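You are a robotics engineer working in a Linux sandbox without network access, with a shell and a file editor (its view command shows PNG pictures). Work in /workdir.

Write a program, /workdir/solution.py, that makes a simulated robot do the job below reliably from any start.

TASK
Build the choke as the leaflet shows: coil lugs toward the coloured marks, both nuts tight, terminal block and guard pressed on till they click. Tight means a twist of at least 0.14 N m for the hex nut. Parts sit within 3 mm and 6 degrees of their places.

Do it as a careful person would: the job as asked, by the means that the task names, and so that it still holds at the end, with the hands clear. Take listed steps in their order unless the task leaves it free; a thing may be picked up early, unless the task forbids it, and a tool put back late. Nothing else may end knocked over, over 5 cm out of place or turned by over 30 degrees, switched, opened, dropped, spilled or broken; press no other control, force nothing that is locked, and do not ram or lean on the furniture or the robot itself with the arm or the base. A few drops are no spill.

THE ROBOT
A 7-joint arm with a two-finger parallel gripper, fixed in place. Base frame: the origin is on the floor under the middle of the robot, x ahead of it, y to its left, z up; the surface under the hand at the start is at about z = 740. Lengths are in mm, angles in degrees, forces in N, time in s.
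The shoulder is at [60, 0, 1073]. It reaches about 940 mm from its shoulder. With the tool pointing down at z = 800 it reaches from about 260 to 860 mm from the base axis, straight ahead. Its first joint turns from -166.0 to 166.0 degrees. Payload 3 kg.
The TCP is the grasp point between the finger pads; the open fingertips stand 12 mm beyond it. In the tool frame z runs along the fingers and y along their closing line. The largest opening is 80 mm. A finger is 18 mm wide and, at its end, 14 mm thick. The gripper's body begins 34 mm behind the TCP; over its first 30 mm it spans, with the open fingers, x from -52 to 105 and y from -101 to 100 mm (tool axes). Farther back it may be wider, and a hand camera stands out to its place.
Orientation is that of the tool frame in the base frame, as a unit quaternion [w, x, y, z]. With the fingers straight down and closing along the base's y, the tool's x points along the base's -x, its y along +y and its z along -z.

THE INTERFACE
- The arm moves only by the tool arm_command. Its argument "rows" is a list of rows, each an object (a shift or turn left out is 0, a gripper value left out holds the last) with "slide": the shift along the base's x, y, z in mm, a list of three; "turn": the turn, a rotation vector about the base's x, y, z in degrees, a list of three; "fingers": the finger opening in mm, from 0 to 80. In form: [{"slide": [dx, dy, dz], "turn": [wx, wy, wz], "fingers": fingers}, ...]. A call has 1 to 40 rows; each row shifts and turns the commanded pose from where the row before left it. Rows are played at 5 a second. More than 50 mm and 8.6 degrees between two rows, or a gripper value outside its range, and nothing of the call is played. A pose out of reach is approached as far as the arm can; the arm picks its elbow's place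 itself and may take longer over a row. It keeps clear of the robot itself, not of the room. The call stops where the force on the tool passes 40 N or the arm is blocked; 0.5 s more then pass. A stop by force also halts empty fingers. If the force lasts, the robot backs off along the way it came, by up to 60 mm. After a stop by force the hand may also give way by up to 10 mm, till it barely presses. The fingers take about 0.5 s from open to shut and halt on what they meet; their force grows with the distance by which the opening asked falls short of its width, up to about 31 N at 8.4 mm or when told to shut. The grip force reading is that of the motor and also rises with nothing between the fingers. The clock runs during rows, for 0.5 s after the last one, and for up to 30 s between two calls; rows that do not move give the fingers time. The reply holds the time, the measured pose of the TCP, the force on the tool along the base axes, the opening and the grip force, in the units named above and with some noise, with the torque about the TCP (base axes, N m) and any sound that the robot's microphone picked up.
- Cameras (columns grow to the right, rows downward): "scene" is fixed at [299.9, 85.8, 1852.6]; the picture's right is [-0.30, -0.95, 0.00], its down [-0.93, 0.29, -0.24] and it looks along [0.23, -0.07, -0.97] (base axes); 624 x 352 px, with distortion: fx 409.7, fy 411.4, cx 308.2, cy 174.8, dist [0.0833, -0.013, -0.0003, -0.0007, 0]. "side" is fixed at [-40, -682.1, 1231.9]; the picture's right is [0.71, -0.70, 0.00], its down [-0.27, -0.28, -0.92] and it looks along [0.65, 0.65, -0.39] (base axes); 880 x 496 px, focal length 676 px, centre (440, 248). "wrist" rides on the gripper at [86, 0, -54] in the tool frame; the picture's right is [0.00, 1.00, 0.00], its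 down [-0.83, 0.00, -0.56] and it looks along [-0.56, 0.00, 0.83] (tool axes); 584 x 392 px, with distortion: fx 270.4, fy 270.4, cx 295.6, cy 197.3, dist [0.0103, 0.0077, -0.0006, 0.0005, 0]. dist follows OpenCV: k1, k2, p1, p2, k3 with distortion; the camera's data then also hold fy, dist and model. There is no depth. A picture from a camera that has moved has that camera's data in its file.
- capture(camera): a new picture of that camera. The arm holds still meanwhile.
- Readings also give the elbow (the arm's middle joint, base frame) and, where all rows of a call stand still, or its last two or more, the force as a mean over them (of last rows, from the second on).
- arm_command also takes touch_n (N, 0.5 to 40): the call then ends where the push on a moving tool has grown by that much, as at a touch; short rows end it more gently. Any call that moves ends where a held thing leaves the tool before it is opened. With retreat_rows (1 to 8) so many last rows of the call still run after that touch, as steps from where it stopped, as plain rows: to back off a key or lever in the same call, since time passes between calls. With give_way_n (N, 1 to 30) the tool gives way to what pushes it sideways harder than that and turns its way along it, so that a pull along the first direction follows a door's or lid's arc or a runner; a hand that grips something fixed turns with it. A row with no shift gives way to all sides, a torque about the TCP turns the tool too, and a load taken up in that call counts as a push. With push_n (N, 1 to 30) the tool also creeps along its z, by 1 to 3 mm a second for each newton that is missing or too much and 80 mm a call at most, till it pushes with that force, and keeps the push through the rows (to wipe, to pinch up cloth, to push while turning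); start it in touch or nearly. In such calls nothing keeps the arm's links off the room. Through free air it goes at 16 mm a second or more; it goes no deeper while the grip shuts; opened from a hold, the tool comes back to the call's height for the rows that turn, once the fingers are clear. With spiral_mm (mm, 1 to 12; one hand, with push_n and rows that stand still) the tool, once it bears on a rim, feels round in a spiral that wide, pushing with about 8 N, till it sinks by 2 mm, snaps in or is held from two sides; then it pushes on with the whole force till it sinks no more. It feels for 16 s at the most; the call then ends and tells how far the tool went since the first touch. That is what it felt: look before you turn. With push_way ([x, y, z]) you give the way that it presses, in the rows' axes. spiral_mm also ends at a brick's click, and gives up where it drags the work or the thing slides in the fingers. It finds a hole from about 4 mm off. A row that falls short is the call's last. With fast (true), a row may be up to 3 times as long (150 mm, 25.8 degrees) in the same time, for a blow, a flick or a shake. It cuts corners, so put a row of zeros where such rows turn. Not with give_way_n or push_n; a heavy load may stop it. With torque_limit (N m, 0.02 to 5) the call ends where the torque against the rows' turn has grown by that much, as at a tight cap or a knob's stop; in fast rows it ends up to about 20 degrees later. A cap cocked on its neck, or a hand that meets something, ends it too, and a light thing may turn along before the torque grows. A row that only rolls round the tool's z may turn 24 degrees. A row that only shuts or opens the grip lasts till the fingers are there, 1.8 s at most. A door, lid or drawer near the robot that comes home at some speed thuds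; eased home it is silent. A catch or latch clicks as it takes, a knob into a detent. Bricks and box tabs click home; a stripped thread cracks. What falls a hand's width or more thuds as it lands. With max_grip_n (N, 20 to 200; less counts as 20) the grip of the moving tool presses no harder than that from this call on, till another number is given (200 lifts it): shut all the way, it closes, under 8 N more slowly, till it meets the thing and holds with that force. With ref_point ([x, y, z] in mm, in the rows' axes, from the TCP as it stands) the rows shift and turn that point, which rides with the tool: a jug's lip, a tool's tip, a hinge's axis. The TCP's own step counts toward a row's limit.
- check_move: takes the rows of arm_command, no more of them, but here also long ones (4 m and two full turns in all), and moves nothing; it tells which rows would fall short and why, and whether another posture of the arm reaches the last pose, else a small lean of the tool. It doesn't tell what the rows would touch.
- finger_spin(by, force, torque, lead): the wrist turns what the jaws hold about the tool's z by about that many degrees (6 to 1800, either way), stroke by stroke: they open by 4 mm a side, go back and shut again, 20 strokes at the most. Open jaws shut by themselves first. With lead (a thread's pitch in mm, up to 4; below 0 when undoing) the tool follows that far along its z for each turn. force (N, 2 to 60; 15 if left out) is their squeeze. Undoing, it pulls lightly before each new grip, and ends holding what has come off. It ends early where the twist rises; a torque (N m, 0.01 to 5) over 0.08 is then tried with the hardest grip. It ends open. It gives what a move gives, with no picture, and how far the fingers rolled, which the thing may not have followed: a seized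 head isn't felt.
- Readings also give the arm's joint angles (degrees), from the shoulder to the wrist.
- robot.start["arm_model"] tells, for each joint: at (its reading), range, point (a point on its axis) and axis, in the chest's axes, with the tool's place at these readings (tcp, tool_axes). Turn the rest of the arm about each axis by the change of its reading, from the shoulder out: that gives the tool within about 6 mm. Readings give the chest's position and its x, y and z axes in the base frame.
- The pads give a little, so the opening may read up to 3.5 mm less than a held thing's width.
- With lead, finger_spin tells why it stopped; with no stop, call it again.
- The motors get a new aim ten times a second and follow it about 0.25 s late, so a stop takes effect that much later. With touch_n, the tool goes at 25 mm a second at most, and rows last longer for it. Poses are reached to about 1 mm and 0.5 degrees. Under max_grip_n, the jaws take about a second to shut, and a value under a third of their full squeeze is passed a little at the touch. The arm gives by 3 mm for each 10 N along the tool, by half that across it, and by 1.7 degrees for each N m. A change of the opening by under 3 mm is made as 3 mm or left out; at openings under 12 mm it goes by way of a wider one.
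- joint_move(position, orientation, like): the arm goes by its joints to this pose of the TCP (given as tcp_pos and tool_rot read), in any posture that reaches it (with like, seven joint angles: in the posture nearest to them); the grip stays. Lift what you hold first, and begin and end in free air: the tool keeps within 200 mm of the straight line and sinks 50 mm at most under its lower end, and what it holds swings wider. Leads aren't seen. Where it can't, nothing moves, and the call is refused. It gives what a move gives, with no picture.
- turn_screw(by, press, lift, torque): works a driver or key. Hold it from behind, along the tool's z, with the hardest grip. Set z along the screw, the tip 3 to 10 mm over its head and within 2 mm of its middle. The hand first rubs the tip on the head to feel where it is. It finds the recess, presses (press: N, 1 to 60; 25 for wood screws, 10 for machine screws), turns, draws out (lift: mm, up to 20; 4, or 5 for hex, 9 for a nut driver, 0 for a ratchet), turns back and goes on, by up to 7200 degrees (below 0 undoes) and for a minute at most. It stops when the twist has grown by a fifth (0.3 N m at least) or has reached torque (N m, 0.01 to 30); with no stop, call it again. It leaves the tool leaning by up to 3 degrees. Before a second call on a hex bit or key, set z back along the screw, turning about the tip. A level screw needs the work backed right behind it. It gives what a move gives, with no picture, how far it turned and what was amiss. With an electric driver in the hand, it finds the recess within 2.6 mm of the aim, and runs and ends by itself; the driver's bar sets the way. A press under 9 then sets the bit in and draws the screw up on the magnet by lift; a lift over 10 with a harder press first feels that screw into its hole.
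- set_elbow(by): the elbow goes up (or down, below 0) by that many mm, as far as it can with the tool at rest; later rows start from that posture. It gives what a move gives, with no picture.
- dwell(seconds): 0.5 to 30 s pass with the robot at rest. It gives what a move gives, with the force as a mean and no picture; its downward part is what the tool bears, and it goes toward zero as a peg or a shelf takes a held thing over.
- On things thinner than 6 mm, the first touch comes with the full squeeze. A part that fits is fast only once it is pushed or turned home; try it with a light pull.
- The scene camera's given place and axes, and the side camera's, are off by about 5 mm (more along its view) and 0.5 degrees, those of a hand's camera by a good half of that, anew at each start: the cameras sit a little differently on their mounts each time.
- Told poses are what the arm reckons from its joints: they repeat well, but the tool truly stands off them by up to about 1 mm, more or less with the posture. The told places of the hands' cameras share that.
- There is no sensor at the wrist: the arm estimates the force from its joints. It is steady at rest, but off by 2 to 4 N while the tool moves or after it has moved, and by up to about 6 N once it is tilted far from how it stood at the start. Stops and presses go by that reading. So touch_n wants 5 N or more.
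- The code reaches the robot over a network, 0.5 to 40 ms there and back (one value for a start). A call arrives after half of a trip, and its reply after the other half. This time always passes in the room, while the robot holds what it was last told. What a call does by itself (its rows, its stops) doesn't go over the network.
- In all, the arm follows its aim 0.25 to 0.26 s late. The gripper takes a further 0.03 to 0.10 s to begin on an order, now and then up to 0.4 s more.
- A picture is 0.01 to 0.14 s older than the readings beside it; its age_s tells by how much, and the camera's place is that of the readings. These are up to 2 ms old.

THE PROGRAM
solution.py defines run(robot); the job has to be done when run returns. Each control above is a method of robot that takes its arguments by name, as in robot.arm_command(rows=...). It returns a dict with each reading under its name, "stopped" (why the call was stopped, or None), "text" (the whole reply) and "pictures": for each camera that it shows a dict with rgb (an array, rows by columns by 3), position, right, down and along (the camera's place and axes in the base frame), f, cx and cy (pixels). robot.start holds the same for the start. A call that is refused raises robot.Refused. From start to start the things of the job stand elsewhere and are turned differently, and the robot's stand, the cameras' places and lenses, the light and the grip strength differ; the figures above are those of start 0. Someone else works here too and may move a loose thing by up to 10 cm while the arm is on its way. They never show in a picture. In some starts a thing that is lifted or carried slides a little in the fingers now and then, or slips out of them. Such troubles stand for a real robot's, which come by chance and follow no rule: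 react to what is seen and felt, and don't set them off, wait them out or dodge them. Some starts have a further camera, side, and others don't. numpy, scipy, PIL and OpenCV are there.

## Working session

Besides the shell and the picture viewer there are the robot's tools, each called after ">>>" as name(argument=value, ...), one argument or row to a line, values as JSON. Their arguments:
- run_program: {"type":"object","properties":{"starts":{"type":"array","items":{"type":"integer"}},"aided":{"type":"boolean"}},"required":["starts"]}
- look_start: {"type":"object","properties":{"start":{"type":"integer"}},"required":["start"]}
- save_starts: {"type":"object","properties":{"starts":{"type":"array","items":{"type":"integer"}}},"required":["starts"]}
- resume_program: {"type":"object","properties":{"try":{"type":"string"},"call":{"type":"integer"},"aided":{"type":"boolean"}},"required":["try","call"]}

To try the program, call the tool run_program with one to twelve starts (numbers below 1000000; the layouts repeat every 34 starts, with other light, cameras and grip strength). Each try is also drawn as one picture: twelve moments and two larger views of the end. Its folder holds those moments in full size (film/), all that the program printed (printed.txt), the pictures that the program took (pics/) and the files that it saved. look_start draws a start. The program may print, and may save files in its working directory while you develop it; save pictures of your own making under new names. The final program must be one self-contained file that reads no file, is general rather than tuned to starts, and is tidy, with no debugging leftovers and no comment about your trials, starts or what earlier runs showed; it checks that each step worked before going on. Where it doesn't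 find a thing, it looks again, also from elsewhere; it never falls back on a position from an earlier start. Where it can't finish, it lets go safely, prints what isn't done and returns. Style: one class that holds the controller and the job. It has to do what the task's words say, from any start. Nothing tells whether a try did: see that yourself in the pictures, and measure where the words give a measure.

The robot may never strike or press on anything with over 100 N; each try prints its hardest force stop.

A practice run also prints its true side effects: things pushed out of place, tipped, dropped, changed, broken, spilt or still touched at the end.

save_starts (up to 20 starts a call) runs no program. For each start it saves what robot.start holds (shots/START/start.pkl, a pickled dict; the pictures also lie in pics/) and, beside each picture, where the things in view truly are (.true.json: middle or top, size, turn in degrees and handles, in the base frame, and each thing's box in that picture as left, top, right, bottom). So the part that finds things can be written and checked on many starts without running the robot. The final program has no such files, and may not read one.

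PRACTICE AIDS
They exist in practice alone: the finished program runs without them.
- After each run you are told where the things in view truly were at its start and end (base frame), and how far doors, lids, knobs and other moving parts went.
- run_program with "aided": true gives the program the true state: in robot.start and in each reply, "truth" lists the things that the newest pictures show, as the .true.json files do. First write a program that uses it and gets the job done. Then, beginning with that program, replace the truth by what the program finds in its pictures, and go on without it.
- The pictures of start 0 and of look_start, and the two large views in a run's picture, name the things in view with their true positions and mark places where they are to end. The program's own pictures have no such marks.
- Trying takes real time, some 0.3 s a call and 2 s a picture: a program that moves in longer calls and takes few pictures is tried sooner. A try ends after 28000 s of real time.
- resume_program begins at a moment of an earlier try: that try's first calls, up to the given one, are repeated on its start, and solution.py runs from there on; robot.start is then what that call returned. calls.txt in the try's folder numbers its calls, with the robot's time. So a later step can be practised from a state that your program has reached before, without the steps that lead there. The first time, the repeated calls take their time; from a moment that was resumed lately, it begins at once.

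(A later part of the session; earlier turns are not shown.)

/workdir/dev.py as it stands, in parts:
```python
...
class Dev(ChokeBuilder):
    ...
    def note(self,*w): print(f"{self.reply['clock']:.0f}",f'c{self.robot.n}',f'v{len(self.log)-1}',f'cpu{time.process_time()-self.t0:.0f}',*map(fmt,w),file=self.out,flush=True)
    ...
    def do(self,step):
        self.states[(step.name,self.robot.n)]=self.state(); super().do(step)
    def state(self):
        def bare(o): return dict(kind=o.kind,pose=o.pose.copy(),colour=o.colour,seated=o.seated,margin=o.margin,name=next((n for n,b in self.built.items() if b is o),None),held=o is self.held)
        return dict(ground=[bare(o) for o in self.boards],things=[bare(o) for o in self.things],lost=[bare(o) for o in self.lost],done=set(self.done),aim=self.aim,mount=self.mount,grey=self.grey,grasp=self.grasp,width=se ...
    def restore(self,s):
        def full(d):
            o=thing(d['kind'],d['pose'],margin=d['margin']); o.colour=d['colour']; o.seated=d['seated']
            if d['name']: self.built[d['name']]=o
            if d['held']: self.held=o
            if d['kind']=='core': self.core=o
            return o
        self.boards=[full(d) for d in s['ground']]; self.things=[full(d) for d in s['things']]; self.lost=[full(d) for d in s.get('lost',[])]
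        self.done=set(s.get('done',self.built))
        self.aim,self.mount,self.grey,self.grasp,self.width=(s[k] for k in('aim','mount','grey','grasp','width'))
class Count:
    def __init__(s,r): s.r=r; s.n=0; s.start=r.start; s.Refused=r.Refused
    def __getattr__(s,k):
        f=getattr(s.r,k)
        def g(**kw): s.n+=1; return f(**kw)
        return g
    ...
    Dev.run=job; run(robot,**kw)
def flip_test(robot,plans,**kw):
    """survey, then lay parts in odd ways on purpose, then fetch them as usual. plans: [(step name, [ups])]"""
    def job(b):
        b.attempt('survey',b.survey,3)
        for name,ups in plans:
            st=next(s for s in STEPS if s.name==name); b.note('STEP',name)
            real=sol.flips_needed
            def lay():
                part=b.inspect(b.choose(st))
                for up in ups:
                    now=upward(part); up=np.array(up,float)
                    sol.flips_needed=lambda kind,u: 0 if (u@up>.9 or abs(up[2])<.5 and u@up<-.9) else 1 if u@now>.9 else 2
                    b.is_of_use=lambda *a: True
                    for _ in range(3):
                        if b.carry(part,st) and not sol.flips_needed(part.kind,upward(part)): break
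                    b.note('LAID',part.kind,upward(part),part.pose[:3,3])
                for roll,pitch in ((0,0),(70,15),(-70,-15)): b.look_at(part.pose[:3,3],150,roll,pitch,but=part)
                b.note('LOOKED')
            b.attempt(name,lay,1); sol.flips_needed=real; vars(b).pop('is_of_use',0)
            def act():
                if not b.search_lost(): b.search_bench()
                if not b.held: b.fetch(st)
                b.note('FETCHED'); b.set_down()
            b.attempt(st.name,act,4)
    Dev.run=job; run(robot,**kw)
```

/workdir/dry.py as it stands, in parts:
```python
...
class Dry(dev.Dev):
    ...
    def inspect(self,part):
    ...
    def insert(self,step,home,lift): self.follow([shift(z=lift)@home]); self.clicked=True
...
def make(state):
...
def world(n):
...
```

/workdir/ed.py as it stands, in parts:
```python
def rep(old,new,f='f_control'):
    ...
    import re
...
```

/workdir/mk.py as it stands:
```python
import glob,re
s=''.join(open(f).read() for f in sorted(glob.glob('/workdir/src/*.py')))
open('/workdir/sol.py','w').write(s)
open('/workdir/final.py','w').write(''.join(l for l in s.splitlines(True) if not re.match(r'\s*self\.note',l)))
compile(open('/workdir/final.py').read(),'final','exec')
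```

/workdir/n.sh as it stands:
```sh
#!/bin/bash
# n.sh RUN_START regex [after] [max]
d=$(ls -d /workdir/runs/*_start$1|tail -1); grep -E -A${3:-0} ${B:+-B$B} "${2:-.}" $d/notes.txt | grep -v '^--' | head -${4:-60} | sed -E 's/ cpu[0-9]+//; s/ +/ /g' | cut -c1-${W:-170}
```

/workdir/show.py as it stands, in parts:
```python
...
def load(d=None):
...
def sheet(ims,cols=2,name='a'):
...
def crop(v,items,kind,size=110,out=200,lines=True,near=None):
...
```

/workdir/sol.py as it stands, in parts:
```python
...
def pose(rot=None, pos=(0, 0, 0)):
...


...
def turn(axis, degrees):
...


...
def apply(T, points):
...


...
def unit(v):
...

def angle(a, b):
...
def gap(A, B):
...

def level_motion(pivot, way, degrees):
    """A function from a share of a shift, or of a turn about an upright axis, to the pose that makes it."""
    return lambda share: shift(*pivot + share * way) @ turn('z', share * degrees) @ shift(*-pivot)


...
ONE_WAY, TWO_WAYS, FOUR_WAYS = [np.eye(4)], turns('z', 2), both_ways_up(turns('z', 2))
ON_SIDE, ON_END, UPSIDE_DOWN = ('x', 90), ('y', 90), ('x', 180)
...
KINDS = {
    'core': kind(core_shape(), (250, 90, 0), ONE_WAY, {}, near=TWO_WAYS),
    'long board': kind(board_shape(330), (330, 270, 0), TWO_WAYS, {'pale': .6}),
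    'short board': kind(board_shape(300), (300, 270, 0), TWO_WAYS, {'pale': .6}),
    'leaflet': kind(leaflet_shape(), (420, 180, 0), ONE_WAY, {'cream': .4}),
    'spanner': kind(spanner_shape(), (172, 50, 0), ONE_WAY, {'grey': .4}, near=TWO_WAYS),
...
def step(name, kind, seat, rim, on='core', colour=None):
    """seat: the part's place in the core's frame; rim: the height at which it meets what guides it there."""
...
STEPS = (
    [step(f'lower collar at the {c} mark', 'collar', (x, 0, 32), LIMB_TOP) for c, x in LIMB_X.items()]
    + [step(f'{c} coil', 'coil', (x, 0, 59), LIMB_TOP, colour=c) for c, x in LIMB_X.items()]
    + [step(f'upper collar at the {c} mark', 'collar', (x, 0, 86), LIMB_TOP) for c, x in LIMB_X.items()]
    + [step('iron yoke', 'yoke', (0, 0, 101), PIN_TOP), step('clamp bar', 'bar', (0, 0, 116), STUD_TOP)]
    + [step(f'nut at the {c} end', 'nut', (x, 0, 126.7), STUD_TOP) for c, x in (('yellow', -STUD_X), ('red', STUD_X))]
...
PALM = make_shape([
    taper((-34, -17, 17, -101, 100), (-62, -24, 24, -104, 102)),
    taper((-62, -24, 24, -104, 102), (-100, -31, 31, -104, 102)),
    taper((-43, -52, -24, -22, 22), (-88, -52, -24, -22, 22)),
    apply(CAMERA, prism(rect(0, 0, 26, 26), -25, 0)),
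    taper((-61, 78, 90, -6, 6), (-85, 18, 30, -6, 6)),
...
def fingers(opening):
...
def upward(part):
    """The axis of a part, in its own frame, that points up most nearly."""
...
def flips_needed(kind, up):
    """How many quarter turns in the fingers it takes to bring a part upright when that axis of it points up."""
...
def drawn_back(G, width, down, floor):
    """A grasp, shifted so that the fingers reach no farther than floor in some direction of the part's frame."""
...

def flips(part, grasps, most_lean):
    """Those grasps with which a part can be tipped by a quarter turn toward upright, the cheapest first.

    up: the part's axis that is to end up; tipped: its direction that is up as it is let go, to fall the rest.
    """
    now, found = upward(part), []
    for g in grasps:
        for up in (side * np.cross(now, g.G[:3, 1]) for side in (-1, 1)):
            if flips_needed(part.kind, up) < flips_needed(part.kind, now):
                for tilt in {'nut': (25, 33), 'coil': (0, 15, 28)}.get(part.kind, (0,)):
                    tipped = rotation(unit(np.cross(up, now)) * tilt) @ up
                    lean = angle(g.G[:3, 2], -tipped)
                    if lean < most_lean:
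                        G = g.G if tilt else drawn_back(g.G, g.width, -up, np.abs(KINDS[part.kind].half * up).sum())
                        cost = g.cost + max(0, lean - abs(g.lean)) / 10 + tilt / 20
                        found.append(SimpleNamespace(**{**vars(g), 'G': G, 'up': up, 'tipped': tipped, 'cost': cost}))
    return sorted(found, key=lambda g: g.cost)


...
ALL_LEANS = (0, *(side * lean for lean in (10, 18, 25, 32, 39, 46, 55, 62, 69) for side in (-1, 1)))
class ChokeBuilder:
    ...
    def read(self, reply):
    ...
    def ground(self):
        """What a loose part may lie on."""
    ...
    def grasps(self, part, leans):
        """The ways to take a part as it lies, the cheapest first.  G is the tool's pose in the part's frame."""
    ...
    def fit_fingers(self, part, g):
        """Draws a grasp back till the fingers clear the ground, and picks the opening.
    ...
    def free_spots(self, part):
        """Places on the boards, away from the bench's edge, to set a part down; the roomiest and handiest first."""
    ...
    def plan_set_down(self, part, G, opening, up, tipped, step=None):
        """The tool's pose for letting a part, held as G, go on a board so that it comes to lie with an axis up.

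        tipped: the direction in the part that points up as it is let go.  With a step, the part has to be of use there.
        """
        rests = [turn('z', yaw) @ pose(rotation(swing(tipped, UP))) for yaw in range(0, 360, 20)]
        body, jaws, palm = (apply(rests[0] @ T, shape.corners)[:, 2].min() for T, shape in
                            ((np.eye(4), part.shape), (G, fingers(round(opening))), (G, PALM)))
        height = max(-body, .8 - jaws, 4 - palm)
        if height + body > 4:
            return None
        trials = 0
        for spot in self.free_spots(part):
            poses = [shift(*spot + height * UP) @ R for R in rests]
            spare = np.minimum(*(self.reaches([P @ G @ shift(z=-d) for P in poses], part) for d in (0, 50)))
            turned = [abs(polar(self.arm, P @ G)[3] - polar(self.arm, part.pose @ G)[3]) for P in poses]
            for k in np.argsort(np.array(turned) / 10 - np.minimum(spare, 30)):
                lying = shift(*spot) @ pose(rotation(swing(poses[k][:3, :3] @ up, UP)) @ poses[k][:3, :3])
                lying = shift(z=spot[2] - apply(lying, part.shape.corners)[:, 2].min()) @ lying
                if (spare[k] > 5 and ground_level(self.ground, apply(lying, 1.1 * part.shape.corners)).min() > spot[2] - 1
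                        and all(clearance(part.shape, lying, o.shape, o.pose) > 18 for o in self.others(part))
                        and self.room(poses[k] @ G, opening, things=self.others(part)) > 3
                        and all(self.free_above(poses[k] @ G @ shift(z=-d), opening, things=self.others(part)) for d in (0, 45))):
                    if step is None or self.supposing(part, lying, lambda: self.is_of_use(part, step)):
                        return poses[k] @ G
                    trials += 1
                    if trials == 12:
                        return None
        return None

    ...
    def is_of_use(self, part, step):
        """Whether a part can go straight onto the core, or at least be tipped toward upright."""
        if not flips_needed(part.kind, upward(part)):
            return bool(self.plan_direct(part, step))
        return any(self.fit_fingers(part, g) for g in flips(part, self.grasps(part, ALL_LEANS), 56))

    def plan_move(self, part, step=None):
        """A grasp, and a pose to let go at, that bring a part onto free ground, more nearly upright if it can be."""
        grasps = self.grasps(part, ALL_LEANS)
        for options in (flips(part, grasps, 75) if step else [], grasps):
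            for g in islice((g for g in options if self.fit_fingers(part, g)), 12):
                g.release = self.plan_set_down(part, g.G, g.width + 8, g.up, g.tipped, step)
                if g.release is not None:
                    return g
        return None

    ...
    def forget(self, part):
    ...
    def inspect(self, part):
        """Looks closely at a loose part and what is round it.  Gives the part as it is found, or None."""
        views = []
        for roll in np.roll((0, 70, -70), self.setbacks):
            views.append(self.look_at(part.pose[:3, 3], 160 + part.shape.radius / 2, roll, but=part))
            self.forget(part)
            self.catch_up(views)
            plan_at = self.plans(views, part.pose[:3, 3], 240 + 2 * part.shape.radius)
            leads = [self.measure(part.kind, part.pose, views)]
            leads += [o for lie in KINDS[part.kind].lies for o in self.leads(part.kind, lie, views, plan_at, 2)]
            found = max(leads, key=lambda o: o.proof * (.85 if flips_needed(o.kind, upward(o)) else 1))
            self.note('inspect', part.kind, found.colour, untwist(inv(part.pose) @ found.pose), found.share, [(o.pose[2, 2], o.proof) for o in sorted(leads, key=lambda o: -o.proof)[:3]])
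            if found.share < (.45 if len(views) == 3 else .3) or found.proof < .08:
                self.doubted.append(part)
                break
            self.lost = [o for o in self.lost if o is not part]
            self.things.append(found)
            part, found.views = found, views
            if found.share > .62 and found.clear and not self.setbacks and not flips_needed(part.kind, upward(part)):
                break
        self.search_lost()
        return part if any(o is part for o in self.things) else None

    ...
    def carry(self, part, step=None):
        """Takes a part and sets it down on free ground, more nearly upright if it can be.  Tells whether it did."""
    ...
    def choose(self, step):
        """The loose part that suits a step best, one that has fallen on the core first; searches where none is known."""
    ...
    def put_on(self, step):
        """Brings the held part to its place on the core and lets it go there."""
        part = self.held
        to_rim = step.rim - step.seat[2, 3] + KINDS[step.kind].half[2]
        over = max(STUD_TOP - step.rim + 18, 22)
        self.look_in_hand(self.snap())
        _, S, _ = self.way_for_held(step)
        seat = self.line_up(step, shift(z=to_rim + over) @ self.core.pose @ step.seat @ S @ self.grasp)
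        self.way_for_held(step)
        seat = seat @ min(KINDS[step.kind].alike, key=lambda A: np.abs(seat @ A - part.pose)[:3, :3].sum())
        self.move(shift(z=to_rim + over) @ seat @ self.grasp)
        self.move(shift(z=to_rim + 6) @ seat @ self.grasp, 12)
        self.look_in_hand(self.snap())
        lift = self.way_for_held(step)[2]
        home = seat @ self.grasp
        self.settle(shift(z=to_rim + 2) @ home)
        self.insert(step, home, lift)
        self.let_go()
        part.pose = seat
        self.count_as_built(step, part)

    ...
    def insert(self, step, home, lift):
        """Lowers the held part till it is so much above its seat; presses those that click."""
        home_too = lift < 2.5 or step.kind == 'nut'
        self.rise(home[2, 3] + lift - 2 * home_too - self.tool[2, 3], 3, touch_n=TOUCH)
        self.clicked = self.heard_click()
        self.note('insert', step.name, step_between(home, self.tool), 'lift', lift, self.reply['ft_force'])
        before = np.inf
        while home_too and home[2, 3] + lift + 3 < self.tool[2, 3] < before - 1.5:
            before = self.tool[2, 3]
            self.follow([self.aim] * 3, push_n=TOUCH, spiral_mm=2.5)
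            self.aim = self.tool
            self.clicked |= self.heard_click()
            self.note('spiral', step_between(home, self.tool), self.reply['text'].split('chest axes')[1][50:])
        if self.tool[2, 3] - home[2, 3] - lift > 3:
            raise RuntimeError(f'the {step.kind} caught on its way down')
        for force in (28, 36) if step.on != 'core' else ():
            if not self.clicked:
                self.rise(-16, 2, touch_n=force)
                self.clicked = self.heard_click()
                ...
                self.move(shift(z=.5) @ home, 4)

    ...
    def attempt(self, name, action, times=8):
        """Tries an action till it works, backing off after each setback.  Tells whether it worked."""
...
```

```bash
cd /workdir && export OMP_NUM_THREADS=1 OPENBLAS_NUM_THREADS=1 && cat > x.py <<'E'
from show import *
ims=[]
for s,I in ((0,(32,37,38,39,44)),(10,(35,36,37,44,46)),(2,(34,35,36,40,41)),(17,(32,33,34,38,39))):
    L=load(f'runs/027_start{s}')
    for i in I: ims.append(crop(L[i][0],L[i][1] if any(t[0]=='guard' for t in L[i][1]) else L[i+1][1],'guard',size=190,out=330,lines=False))
sheet(ims,5)
E
python x.py
```

```text
(no output)
```

View /workdir/v/a.png

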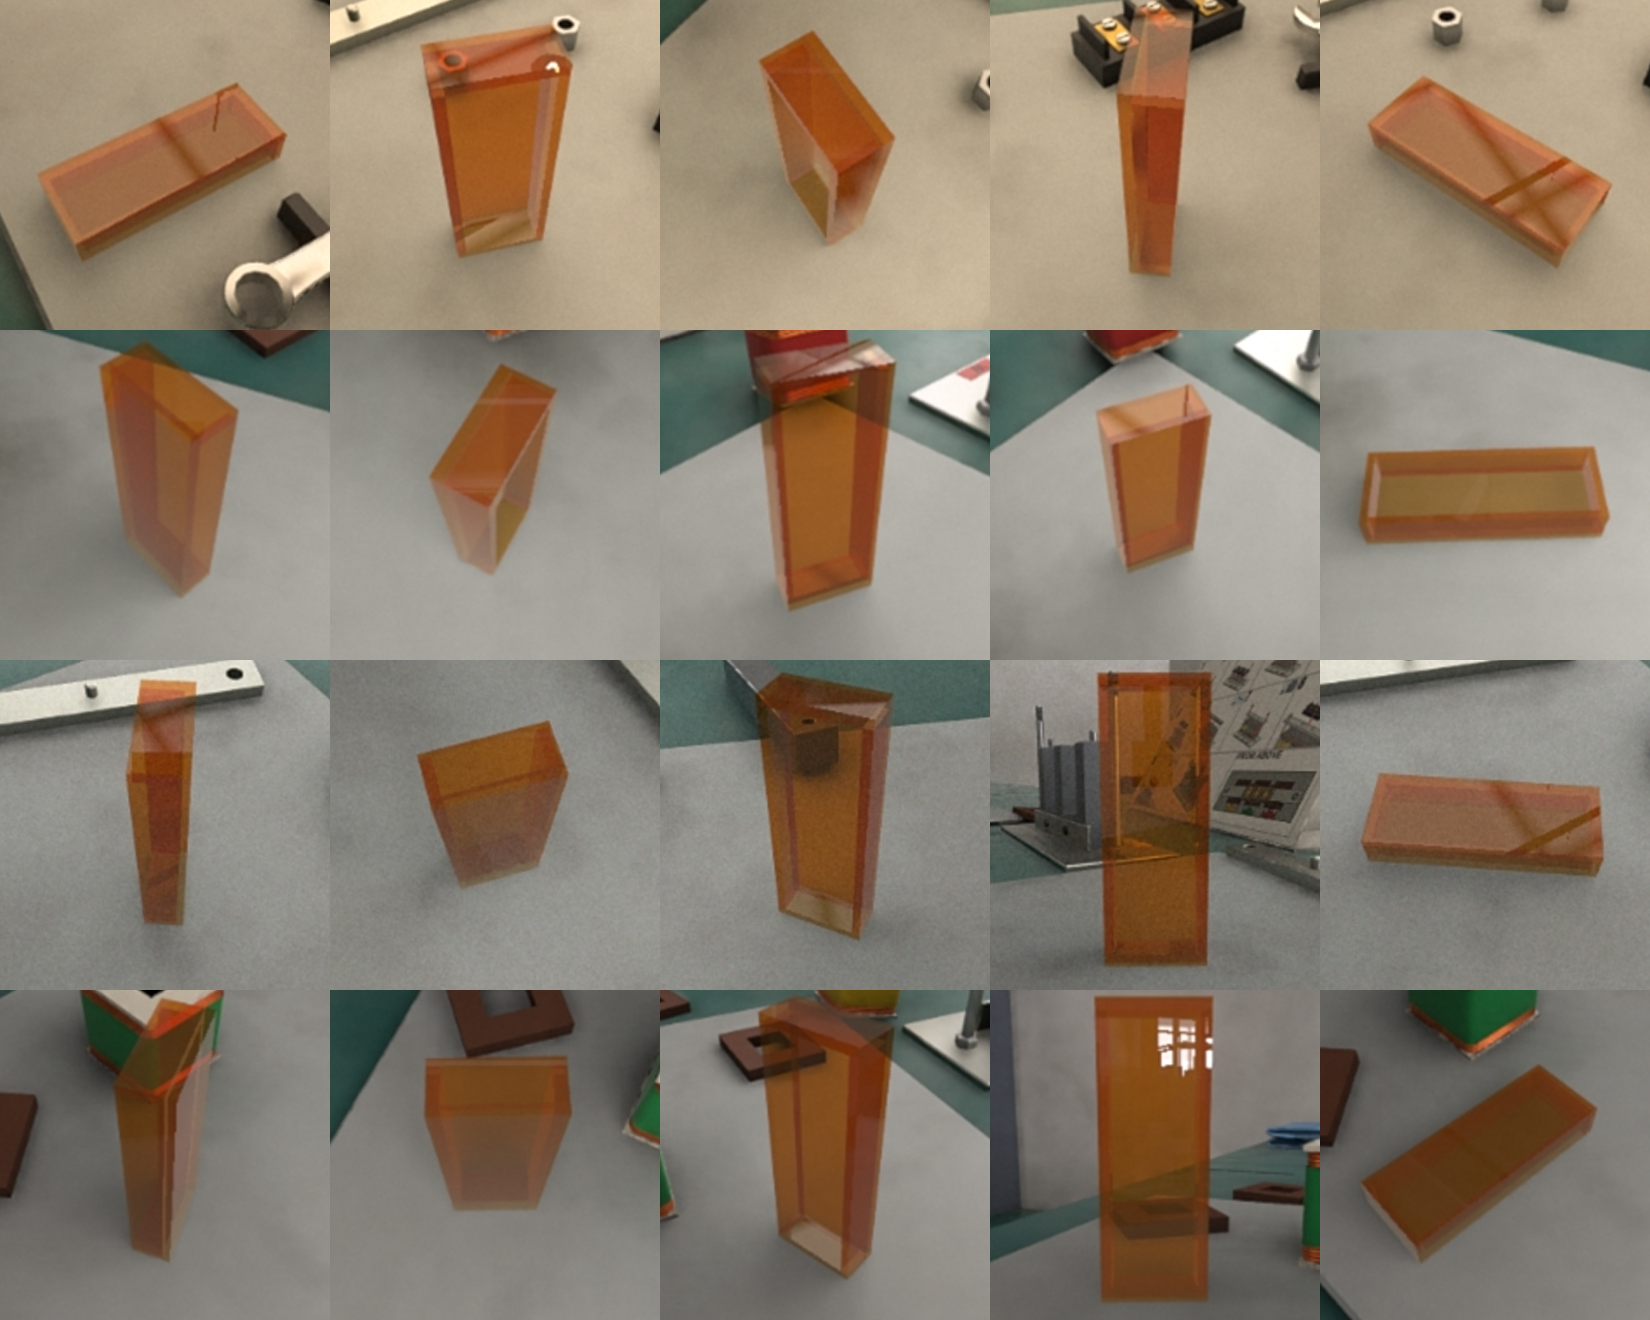

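```bash
cd /workdir && cat > x.py <<'E'
from ed import *
D='d_search'
rep('''def flips(part, grasps, most_lean):''','''def release_height(part, G, opening, tipped):
    """How high a part, held as G with some direction of it up, is to be let go; None if the hand keeps it off the ground."""
    body, jaws, palm = ((apply(T, shape.corners) @ tipped).min() for T, shape in
                        ((np.eye(4), part.shape), (G, fingers(round(opening))), (G, PALM)))
    height = max(-body, .8 - jaws, 4 - palm)
    return height if height + body < 4 else None


def flips(part, grasps):''',D)
rep('''                    if lean < most_lean:
                        G = g.G if tilt else drawn_back(g.G, g.width, -up, np.abs(KINDS[part.kind].half * up).sum())
''','''                    G = g.G if tilt else drawn_back(g.G, g.width, -up, np.abs(KINDS[part.kind].half * up).sum())
                    if lean < 75 and release_height(part, G, g.width + 8, tipped):
''',D)
rep("flips(part, self.grasps(part, ALL_LEANS), 56)","flips(part, self.grasps(part, ALL_LEANS))")
rep("flips(part, grasps, 75)","flips(part, grasps)")
rep('''        body, jaws, palm = (apply(rests[0] @ T, shape.corners)[:, 2].min() for T, shape in
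                            ((np.eye(4), part.shape), (G, fingers(round(opening))), (G, PALM)))
        height = max(-body, .8 - jaws, 4 - palm)
        if height + body > 4:
            return None
        trials = 0
        for spot in self.free_spots(part):
''','''        height, trials = release_height(part, G, opening, tipped), 0
        for spot in self.free_spots(part) if height else ():
''')
rep('''            raise RuntimeError(f'the {step.kind} caught on its way down')
''','''            if step.kind == 'guard' and self.setbacks:  # it is clear, and shows no other sign of being upside down
                self.grasp = turn(*UPSIDE_DOWN) @ self.grasp
            raise RuntimeError(f'the {step.kind} caught on its way down')
''')
rep('''            self.lost = [o for o in self.lost if o is not part]
            self.things.append(found)
''','''            if part.kind == 'guard' and gap(found.pose, part.pose) < 20:
                found.pose = likest(found.pose, FOUR_WAYS, part.pose)
            self.lost = [o for o in self.lost if o is not part]
            self.things.append(found)
''')
rep("seat = seat @ min(KINDS[step.kind].alike, key=lambda A: np.abs(seat @ A - part.pose)[:3, :3].sum())","seat = likest(seat, KINDS[step.kind].alike, part.pose)")
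rep('''def level_motion(''','''def likest(T, turned, other):
    """Pose T, after that one of some turns which brings it nearest to another pose."""
    return max((T @ S for S in turned), key=lambda A: np.trace(A[:3, :3].T @ other[:3, :3]))


def level_motion(''','a_geometry')
E
python x.py; python mk.py;  W=170 ./n.sh 17 'STEP red coil' 16 17;  W=170 ./n.sh 2 'not where' 12 14;
```

```text
48 c33 v15 STEP red coil
68 c35 v16 inspect coil red [ 0.16 0.32 0.9 0.41 0.13 -0.06] 0.90 ((1.00 0.66) (1.00 0.66))
68 c35 v16 move coil (59 0 73 [0. 0. 1.] [ 24.01 486.06 790.94 -4.01 0. -0. ])
73 c37 v17 before grasp [-0.18 0.05 -0.04 -0.04 0.11 0.05] 0.90
79 c41 v17 grip 58.80 34.60
88 c45 v17 stop stopped in row 6: changed by as much as was asked [503.2 197.3 791.8] (-1.30 -0.30 -5.00) [ 24. 22. -0. 139. -0. 19. 4.]
91 c47 v17 move coil (48 -32 62 [0. 1. 0.] [ 25.21 477.84 790.07 84.79 -29.88 2.72])
96 c49 v18 before grasp [ 0.28 1.31 0.43 0.09 -0.18 179.8 ] 0.72
96 c49 v18 move coil (48 32 62 [-0. -1. -0.] [ 21.88 476.13 790.07 88.12 29.98 -0.98])
103 c51 v19 before grasp [ 0.04 1.16 -0.21 -0. -0.07 179.96] 0.83
103 c51 v19 move coil (48 -32 62 [0. 1. 0.] [ 25.21 477.84 790.07 84.79 -29.88 2.72])
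110 c53 v20 before grasp [ 0.03 -0.01 0.04 -0.05 -0.08 0. ] 0.80
116 c57 v20 grip 48.10 34.10
118 c58 v20 stop stopped in row 6: the held thing left the tool [496.8 186.3 847.7] (0.20 -3.70 -2.70) [ -18. 18. 34. 138. 39. 37. -129.]
118 c58 v20 SETBACK the coil slipped out of the fingers
120 c59 v20 posture [ -18. 18. 34. 138. 39. 37. -129.] [ 12. 15. 4. 137. 50. 42. -136.] [-0.66 0.11 0.05 0.14 -0.05 -0.06] None
134 c65 v23 found coil None [494.74 185.41 785.03 83.14 -63.61 -45.16] 0.68 0.61
97 c48 v18 SETBACK the coil is not where it was
101 c50 v19 inspect coil red [ 1.33 0.09 0.14 -0.12 2.32 -0. ] 0.11 ((-0.00 -0.15))
114 c56 v22 fallen coil (([241. 161. 33. -57. -85. 86.] 0.67 0.61) ([241. 161. 33. -57. -85. 86.] 0.67 0.61))
137 c58 v23 inspect coil red [ 2.55 0.86 0.69 -0.98 -0.38 -0.09] 0.69 ((-0.01 0.23) (-0.01 0.13))
143 c60 v24 inspect coil red [-2.29 -1.19 -0.05 0.13 -0.02 0.02] 0.61 ((-0.01 0.42) (-0.01 0.20))
152 c62 v25 inspect coil red [-0.33 0.93 -0.44 0.6 0.67 -0.01] 0.57 ((0.00 0.51))
152 c62 v25 direct None
152 c62 v25 move coil (48 -32 62 [0. 0. 1.] [ 75.6 521.34 795. 94.4 -29.91 -2.3 ])
164 c64 v26 before grasp [-0.07 -0.42 -0.01 0.11 0.03 -0.02] 0.63
171 c68 v26 grip 48.00 41.60
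180 c72 v26 stop stopped in row 6: changed by as much as was asked [190.9 504.3 795.8] (-1.10 -1.00 -1.50) [100. 28. -20. 129. -40. 33. -51.]
186 c76 v27 inspect coil red [ -0.63 -14.26 0. -0.04 0.4 -0.16] 0.78 ((1.00 0.24) (1.00 0.06))
186 c76 v27 direct (59 0 73 0.00)
```

```bash
cd /workdir && python - <<'E'
s=open('dev.py').read()
s=s.replace('''        self.states[(step.name,self.robot.n)]=self.state(); super().do(step)
''','''        self.states[(step.name,self.robot.n)]=self.state()
        if step.name in self.odd and not self.held: self.lay(step,self.odd.pop(step.name))
        super().do(step)
    odd={}
    def lay(b,st,ups):
        """lays a part in an odd way on purpose, then forgets it as if it had slipped"""
        real=sol.flips_needed
        try:
            part=b.inspect(b.choose(st))
            for up in ups:
                now=upward(part); up=np.array(up,float)
                sol.flips_needed=lambda kind,u: 0 if (u@up>.9 or abs(up[2])<.5 and u@up<-.9) else 1 if u@now>.9 else 2
                b.is_of_use=lambda *a: True
                for _ in range(3):
                    if b.carry(part,st) and not sol.flips_needed(part.kind,upward(part)): break
                b.note('LAID',part.kind,upward(part),part.pose[:3,3])
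        finally: sol.flips_needed=real; vars(b).pop('is_of_use',0)
        b.forget(part); raise RuntimeError('laid oddly')
''')
s=s[:s.index('def flip_test')]
open('dev.py','w').write(s)
E
cat > solution.py <<'E'
import sys,os; sys.path.insert(0,'/workdir')
import dev
def run(robot):
    n=int(os.getcwd().split('start')[-1])
    X,Y,D=(1,0,0),(0,1,0),(0,0,-1)
    odd=[{'terminal block':[X,Y],'terminal guard':[X,D]},{'terminal block':[X,D],'terminal guard':[X,Y]},{'red coil':[Y,D],'terminal guard':[X,D]},{},{},{}][n%6]
    dev.run(robot,odd=odd,drop=dict(collar=.06,coil=.3,yoke=.45,bar=.45,nut=.0,block=.5,guard=.5) if not odd else 0,window=(1,13),most=4)
E
export OMP_NUM_THREADS=1 OPENBLAS_NUM_THREADS=1; timeout 570 python dry.py all 2>&1 | cut -c1-170
```

```text
0: cpu 14 motion 481s setbacks 0 collar(50,0)
1: cpu 14 motion 472s setbacks 0 PUSH yoke bar(24,-10)
2: cpu 14 motion 448s setbacks 0 nut(13,10)
3: cpu 15 motion 521s setbacks 0 coil(48,-18) bar(62,0) guard(33,-10)
4: cpu 16 motion 499s setbacks 0 coil(48,25) nut(13,-18)
5: cpu 17 motion 501s setbacks 0 collar(50,-10) PUSH block block(32,39)
6: cpu 17 motion 565s setbacks 0 coil(59,-39) collar(50,-18) PUSH block block(32,-10) guard(33,39)
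7: cpu 16 motion 511s setbacks 0 nut(13,-10) block(32,-10)
8: cpu 15 motion 553s setbacks 0 collar(50,-18) collar(50,0) yoke(22,32) yoke(24,-62) guard(33,10)
9: cpu 14 motion 484s setbacks 0 coil(48,0) block(32,25)
10: cpu 14 motion 477s setbacks 0 collar(50,0) bar(24,-25)
11: cpu 15 motion 493s setbacks 0 coil(48,0)
12: cpu 29 motion 791s setbacks 2 yoke(22,-32) yoke(24,46) yoke(24,46) yoke(24,46) yoke(24,46) yoke(24,46) yoke(24,46) yoke(24,46) yoke(24,46) yoke(24,46) yoke(24,46) yok
    FAIL iron yoke: there is no clear way for the arm r=553 in core [-306.    8.  286.] up [-1. -0. -0.]
13: cpu 14 motion 487s setbacks 0 coil(48,55) bar(62,-32)
14: cpu 17 motion 463s setbacks 0 coil(48,0) collar(50,39)
15: cpu 16 motion 553s setbacks 0 collar(50,0) bar(24,-18) PUSH block block(32,10) guard(33,39)
16: cpu 15 motion 537s setbacks 0 coil(59,-25) collar(50,-32) guard(33,-10)
17: cpu 18 motion 503s setbacks 0 PUSH yoke nut(13,10) guard(33,18)
18: cpu 12 motion 430s setbacks 0 coil(48,-18)
19: cpu 14 motion 469s setbacks 0 nut(13,10)
20: cpu 15 motion 501s setbacks 0 coil(48,10) block(32,18)
21: cpu 16 motion 533s setbacks 0 collar(50,46) collar(50,18) block(32,18)
22: cpu 20 motion 608s setbacks 0 coil(59,25) DRAG collar collar(50,-25) yoke(22,-32) yoke(24,-62) bar(62,-10) nut(15,32)
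23: cpu 22 motion 639s setbacks 0 yoke(22,-32) yoke(24,62) nut(13,-10) nut(13,-18) PUSH block block(32,18) guard(33,10)
24: cpu 15 motion 472s setbacks 0 nut(13,-10)
25: cpu 16 motion 512s setbacks 0 coil(48,0) collar(50,-10) PUSH block guard(33,-18)
26: cpu 21 motion 567s setbacks 0 coil(59,-25) DRAG collar collar(50,0) nut(15,-25) guard(33,-10)
27: cpu 17 motion 522s setbacks 0 nut(13,-10) PUSH block block(32,-18)
28: cpu 17 motion 511s setbacks 0 collar(50,-25) bar(62,0) nut(15,32)
29: cpu 16 motion 508s setbacks 0 yoke(22,32) yoke(24,-62) nut(15,18)
30: cpu 21 motion 516s setbacks 0 nut(13,-10) nut(15,-32) PUSH guard
31: cpu 16 motion 500s setbacks 0 collar(50,0) bar(62,0) guard(33,25)
32: cpu 24 motion 530s setbacks 0 coil(48,0) nut(13,-25) DRAG block block(32,18)
33: cpu 15 motion 498s setbacks 0 collar(50,0) nut(13,10)
```

```bash
cd /workdir && export OMP_NUM_THREADS=1 OPENBLAS_NUM_THREADS=1; cat > x.py <<'E'
from dry import *
b=make(world(12))
for st in STEPS[:9]: b.attempt(st.name,lambda:b.do(st),2)
st=STEPS[9]; part=b.choose(st); b.carry(part,st); print(b.lines[-1], part.pose.round(2))
for k in range(2):
  G=b.grasps(part,ALL_LEANS); F=flips(part,G)
  for g in F:
    h0=release_height(part,g.G,g.width+8,g.tipped); ok=b.fit_fingers(part,g)
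    print(g.width,g.lean,g.up,round(g.cost,1),h0,ok,ok and release_height(part,g.G,g.width+8,g.tipped),ok and b.plan_set_down(part,g.G,g.width+8,g.up,g.tipped) is not None,ok and b.plan_set_down(part,g.G,g.width+8,g.up,g.tipped,st) is not None)
  b.carry(part,st); print(b.lines[-1])
E
python x.py
```

```text
move yoke (22 -32 36 [-1.  0.  0.] [ 64.71 567.36 822.34 105.29 -55.95 -15.29]) [[  0.    -0.98   0.17 307.14]
 [ -0.     0.17   0.98 512.13]
 [ -1.    -0.    -0.   820.76]
 [  0.     0.     0.     1.  ]]
24 -46 [-0.  0.  1.] 4.6 11.8 False False False False
24 -39 [-0.  0.  1.] 5.1 13.804654834908689 False False False False
24 -46 [ 0.  0. -1.] 5.6 11.8 False False False False
24 -55 [ 0.  0. -1.] 6.5 11.8 False False False False
24 -62 [ 0.  0. -1.] 7.9 11.8 True 11.8 False False
24 -69 [ 0.  0. -1.] 8.2 11.8 False False False False
move yoke (24 46 38 [-1. -0. -0.] [ 64.29 570.77 822.84  15.71 -12.46  44.28])
24 -46 [-0.  0.  1.] 4.6 11.8 False False False False
24 -39 [-0.  0.  1.] 5.1 13.804654834908689 False False False False
24 -46 [ 0.  0. -1.] 5.6 11.8 False False False False
24 -55 [ 0.  0. -1.] 6.5 11.8 False False False False
24 -62 [ 0.  0. -1.] 7.9 11.8 True 11.8 False False
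24 -69 [ 0.  0. -1.] 8.2 11.8 False False False False
move yoke (24 46 38 [-1. -0. -0.] [ 64.29 570.77 822.84  15.71 -12.46  44.28])
```

```bash
cd /workdir && grep -n -A6 '^def swing\|^def unit\|^def angle' src/a_geometry.py; grep -n 'swing(' src/*.py | cut -c1-150
```

```text
75:def unit(v):
76-    return v / (np.linalg.norm(v, axis=-1, keepdims=True) + 1e-12)
77-
78-
79:def angle(a, b):
80-    return np.degrees(np.arccos(np.clip(unit(a) @ unit(b), -1, 1)))
81-
82-
83:def swing(a, b):
84-    """The smallest turn that takes direction a to direction b, as a rotation vector."""
85-    return unit(np.cross(a, b)) * angle(a, b)
86-
87-
88-def heading(v):
89-    return np.degrees(np.arctan2(v[1], v[0]))
src/a_geometry.py:83:def swing(a, b):
src/d_search.py:158:    upright = shift(*middle) @ pose(rotation(swing(view.camera[:3, 3] - middle, UP))) @ shift(*-middle)
src/d_search.py:172:            lie = pose(rotation(swing(line, UP)))
src/d_search.py:176:                T = pose(rotation(swing(UP, eye - (x, y, z))), (x, y, z)) @ turn('z', a) @ lie
src/e_arm.py:33:    lean = swing(-UP, local[:, 2])
src/f_control.py:339:        rests = [turn('z', yaw) @ pose(rotation(swing(tipped, UP))) for yaw in range(0, 360, 20)]
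src/f_control.py:346:                lying = shift(*spot) @ pose(rotation(swing(poses[k][:3, :3] @ up, UP)) @ poses[k][:3, :3])
src/f_control.py:846:        self.grasp[:3, :3] = rotation(swing(self.grasp[:3, 1], g.G[:3, 1])) @ self.grasp[:3, :3]
src/f_control.py:876:        lying = pose(rotation(swing(part.pose[:3, :3] @ up, UP)) @ part.pose[:3, :3], part.pose[:3, 3])
```

```bash
cd /workdir && python - <<'E'
from ed import *
rep('''    return unit(np.cross(a, b)) * angle(a, b)
''','''    axis = np.cross(a, b)
    if np.linalg.norm(axis) < 1e-9:
        axis = np.cross(a, np.eye(3)[np.abs(a).argmin()])
    return unit(axis) * angle(a, b)
''','a_geometry')
E
python mk.py; export OMP_NUM_THREADS=1 OPENBLAS_NUM_THREADS=1; timeout 570 python dry.py 12,8,22,23,29 2>&1 | cut -c1-170; timeout 200 python y.py | grep cpu
```

```text
12: cpu 18 motion 551s setbacks 0 yoke(22,-32) yoke(24,-62) block(32,-32) PUSH guard guard(33,-10)
8: cpu 17 motion 555s setbacks 0 collar(50,-18) collar(50,0) yoke(22,32) yoke(24,-62) guard(33,10)
22: cpu 24 motion 608s setbacks 0 coil(59,25) DRAG collar collar(50,-25) yoke(22,-32) yoke(24,-62) bar(62,-10) nut(15,32)
23: cpu 26 motion 639s setbacks 0 yoke(22,-32) yoke(24,62) nut(13,-10) nut(13,-18) PUSH block block(32,18) guard(33,10)
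29: cpu 17 motion 508s setbacks 0 yoke(22,32) yoke(24,-62) nut(15,18)
026_start54: cpu 13 motion 460s setbacks 0 coil(48,32) coil(48,32) coil(48,10) block(32,18)
026_start58: cpu 12 motion 369s setbacks 0 coil(59,10) nut(15,-10)
026_start62: cpu 12 motion 151s setbacks 0 DRAG block block(24,18) block(24,46) block(32,-46)
026_start64: cpu 3 motion 78s setbacks 2 block(24,46) block(32,-46)
```

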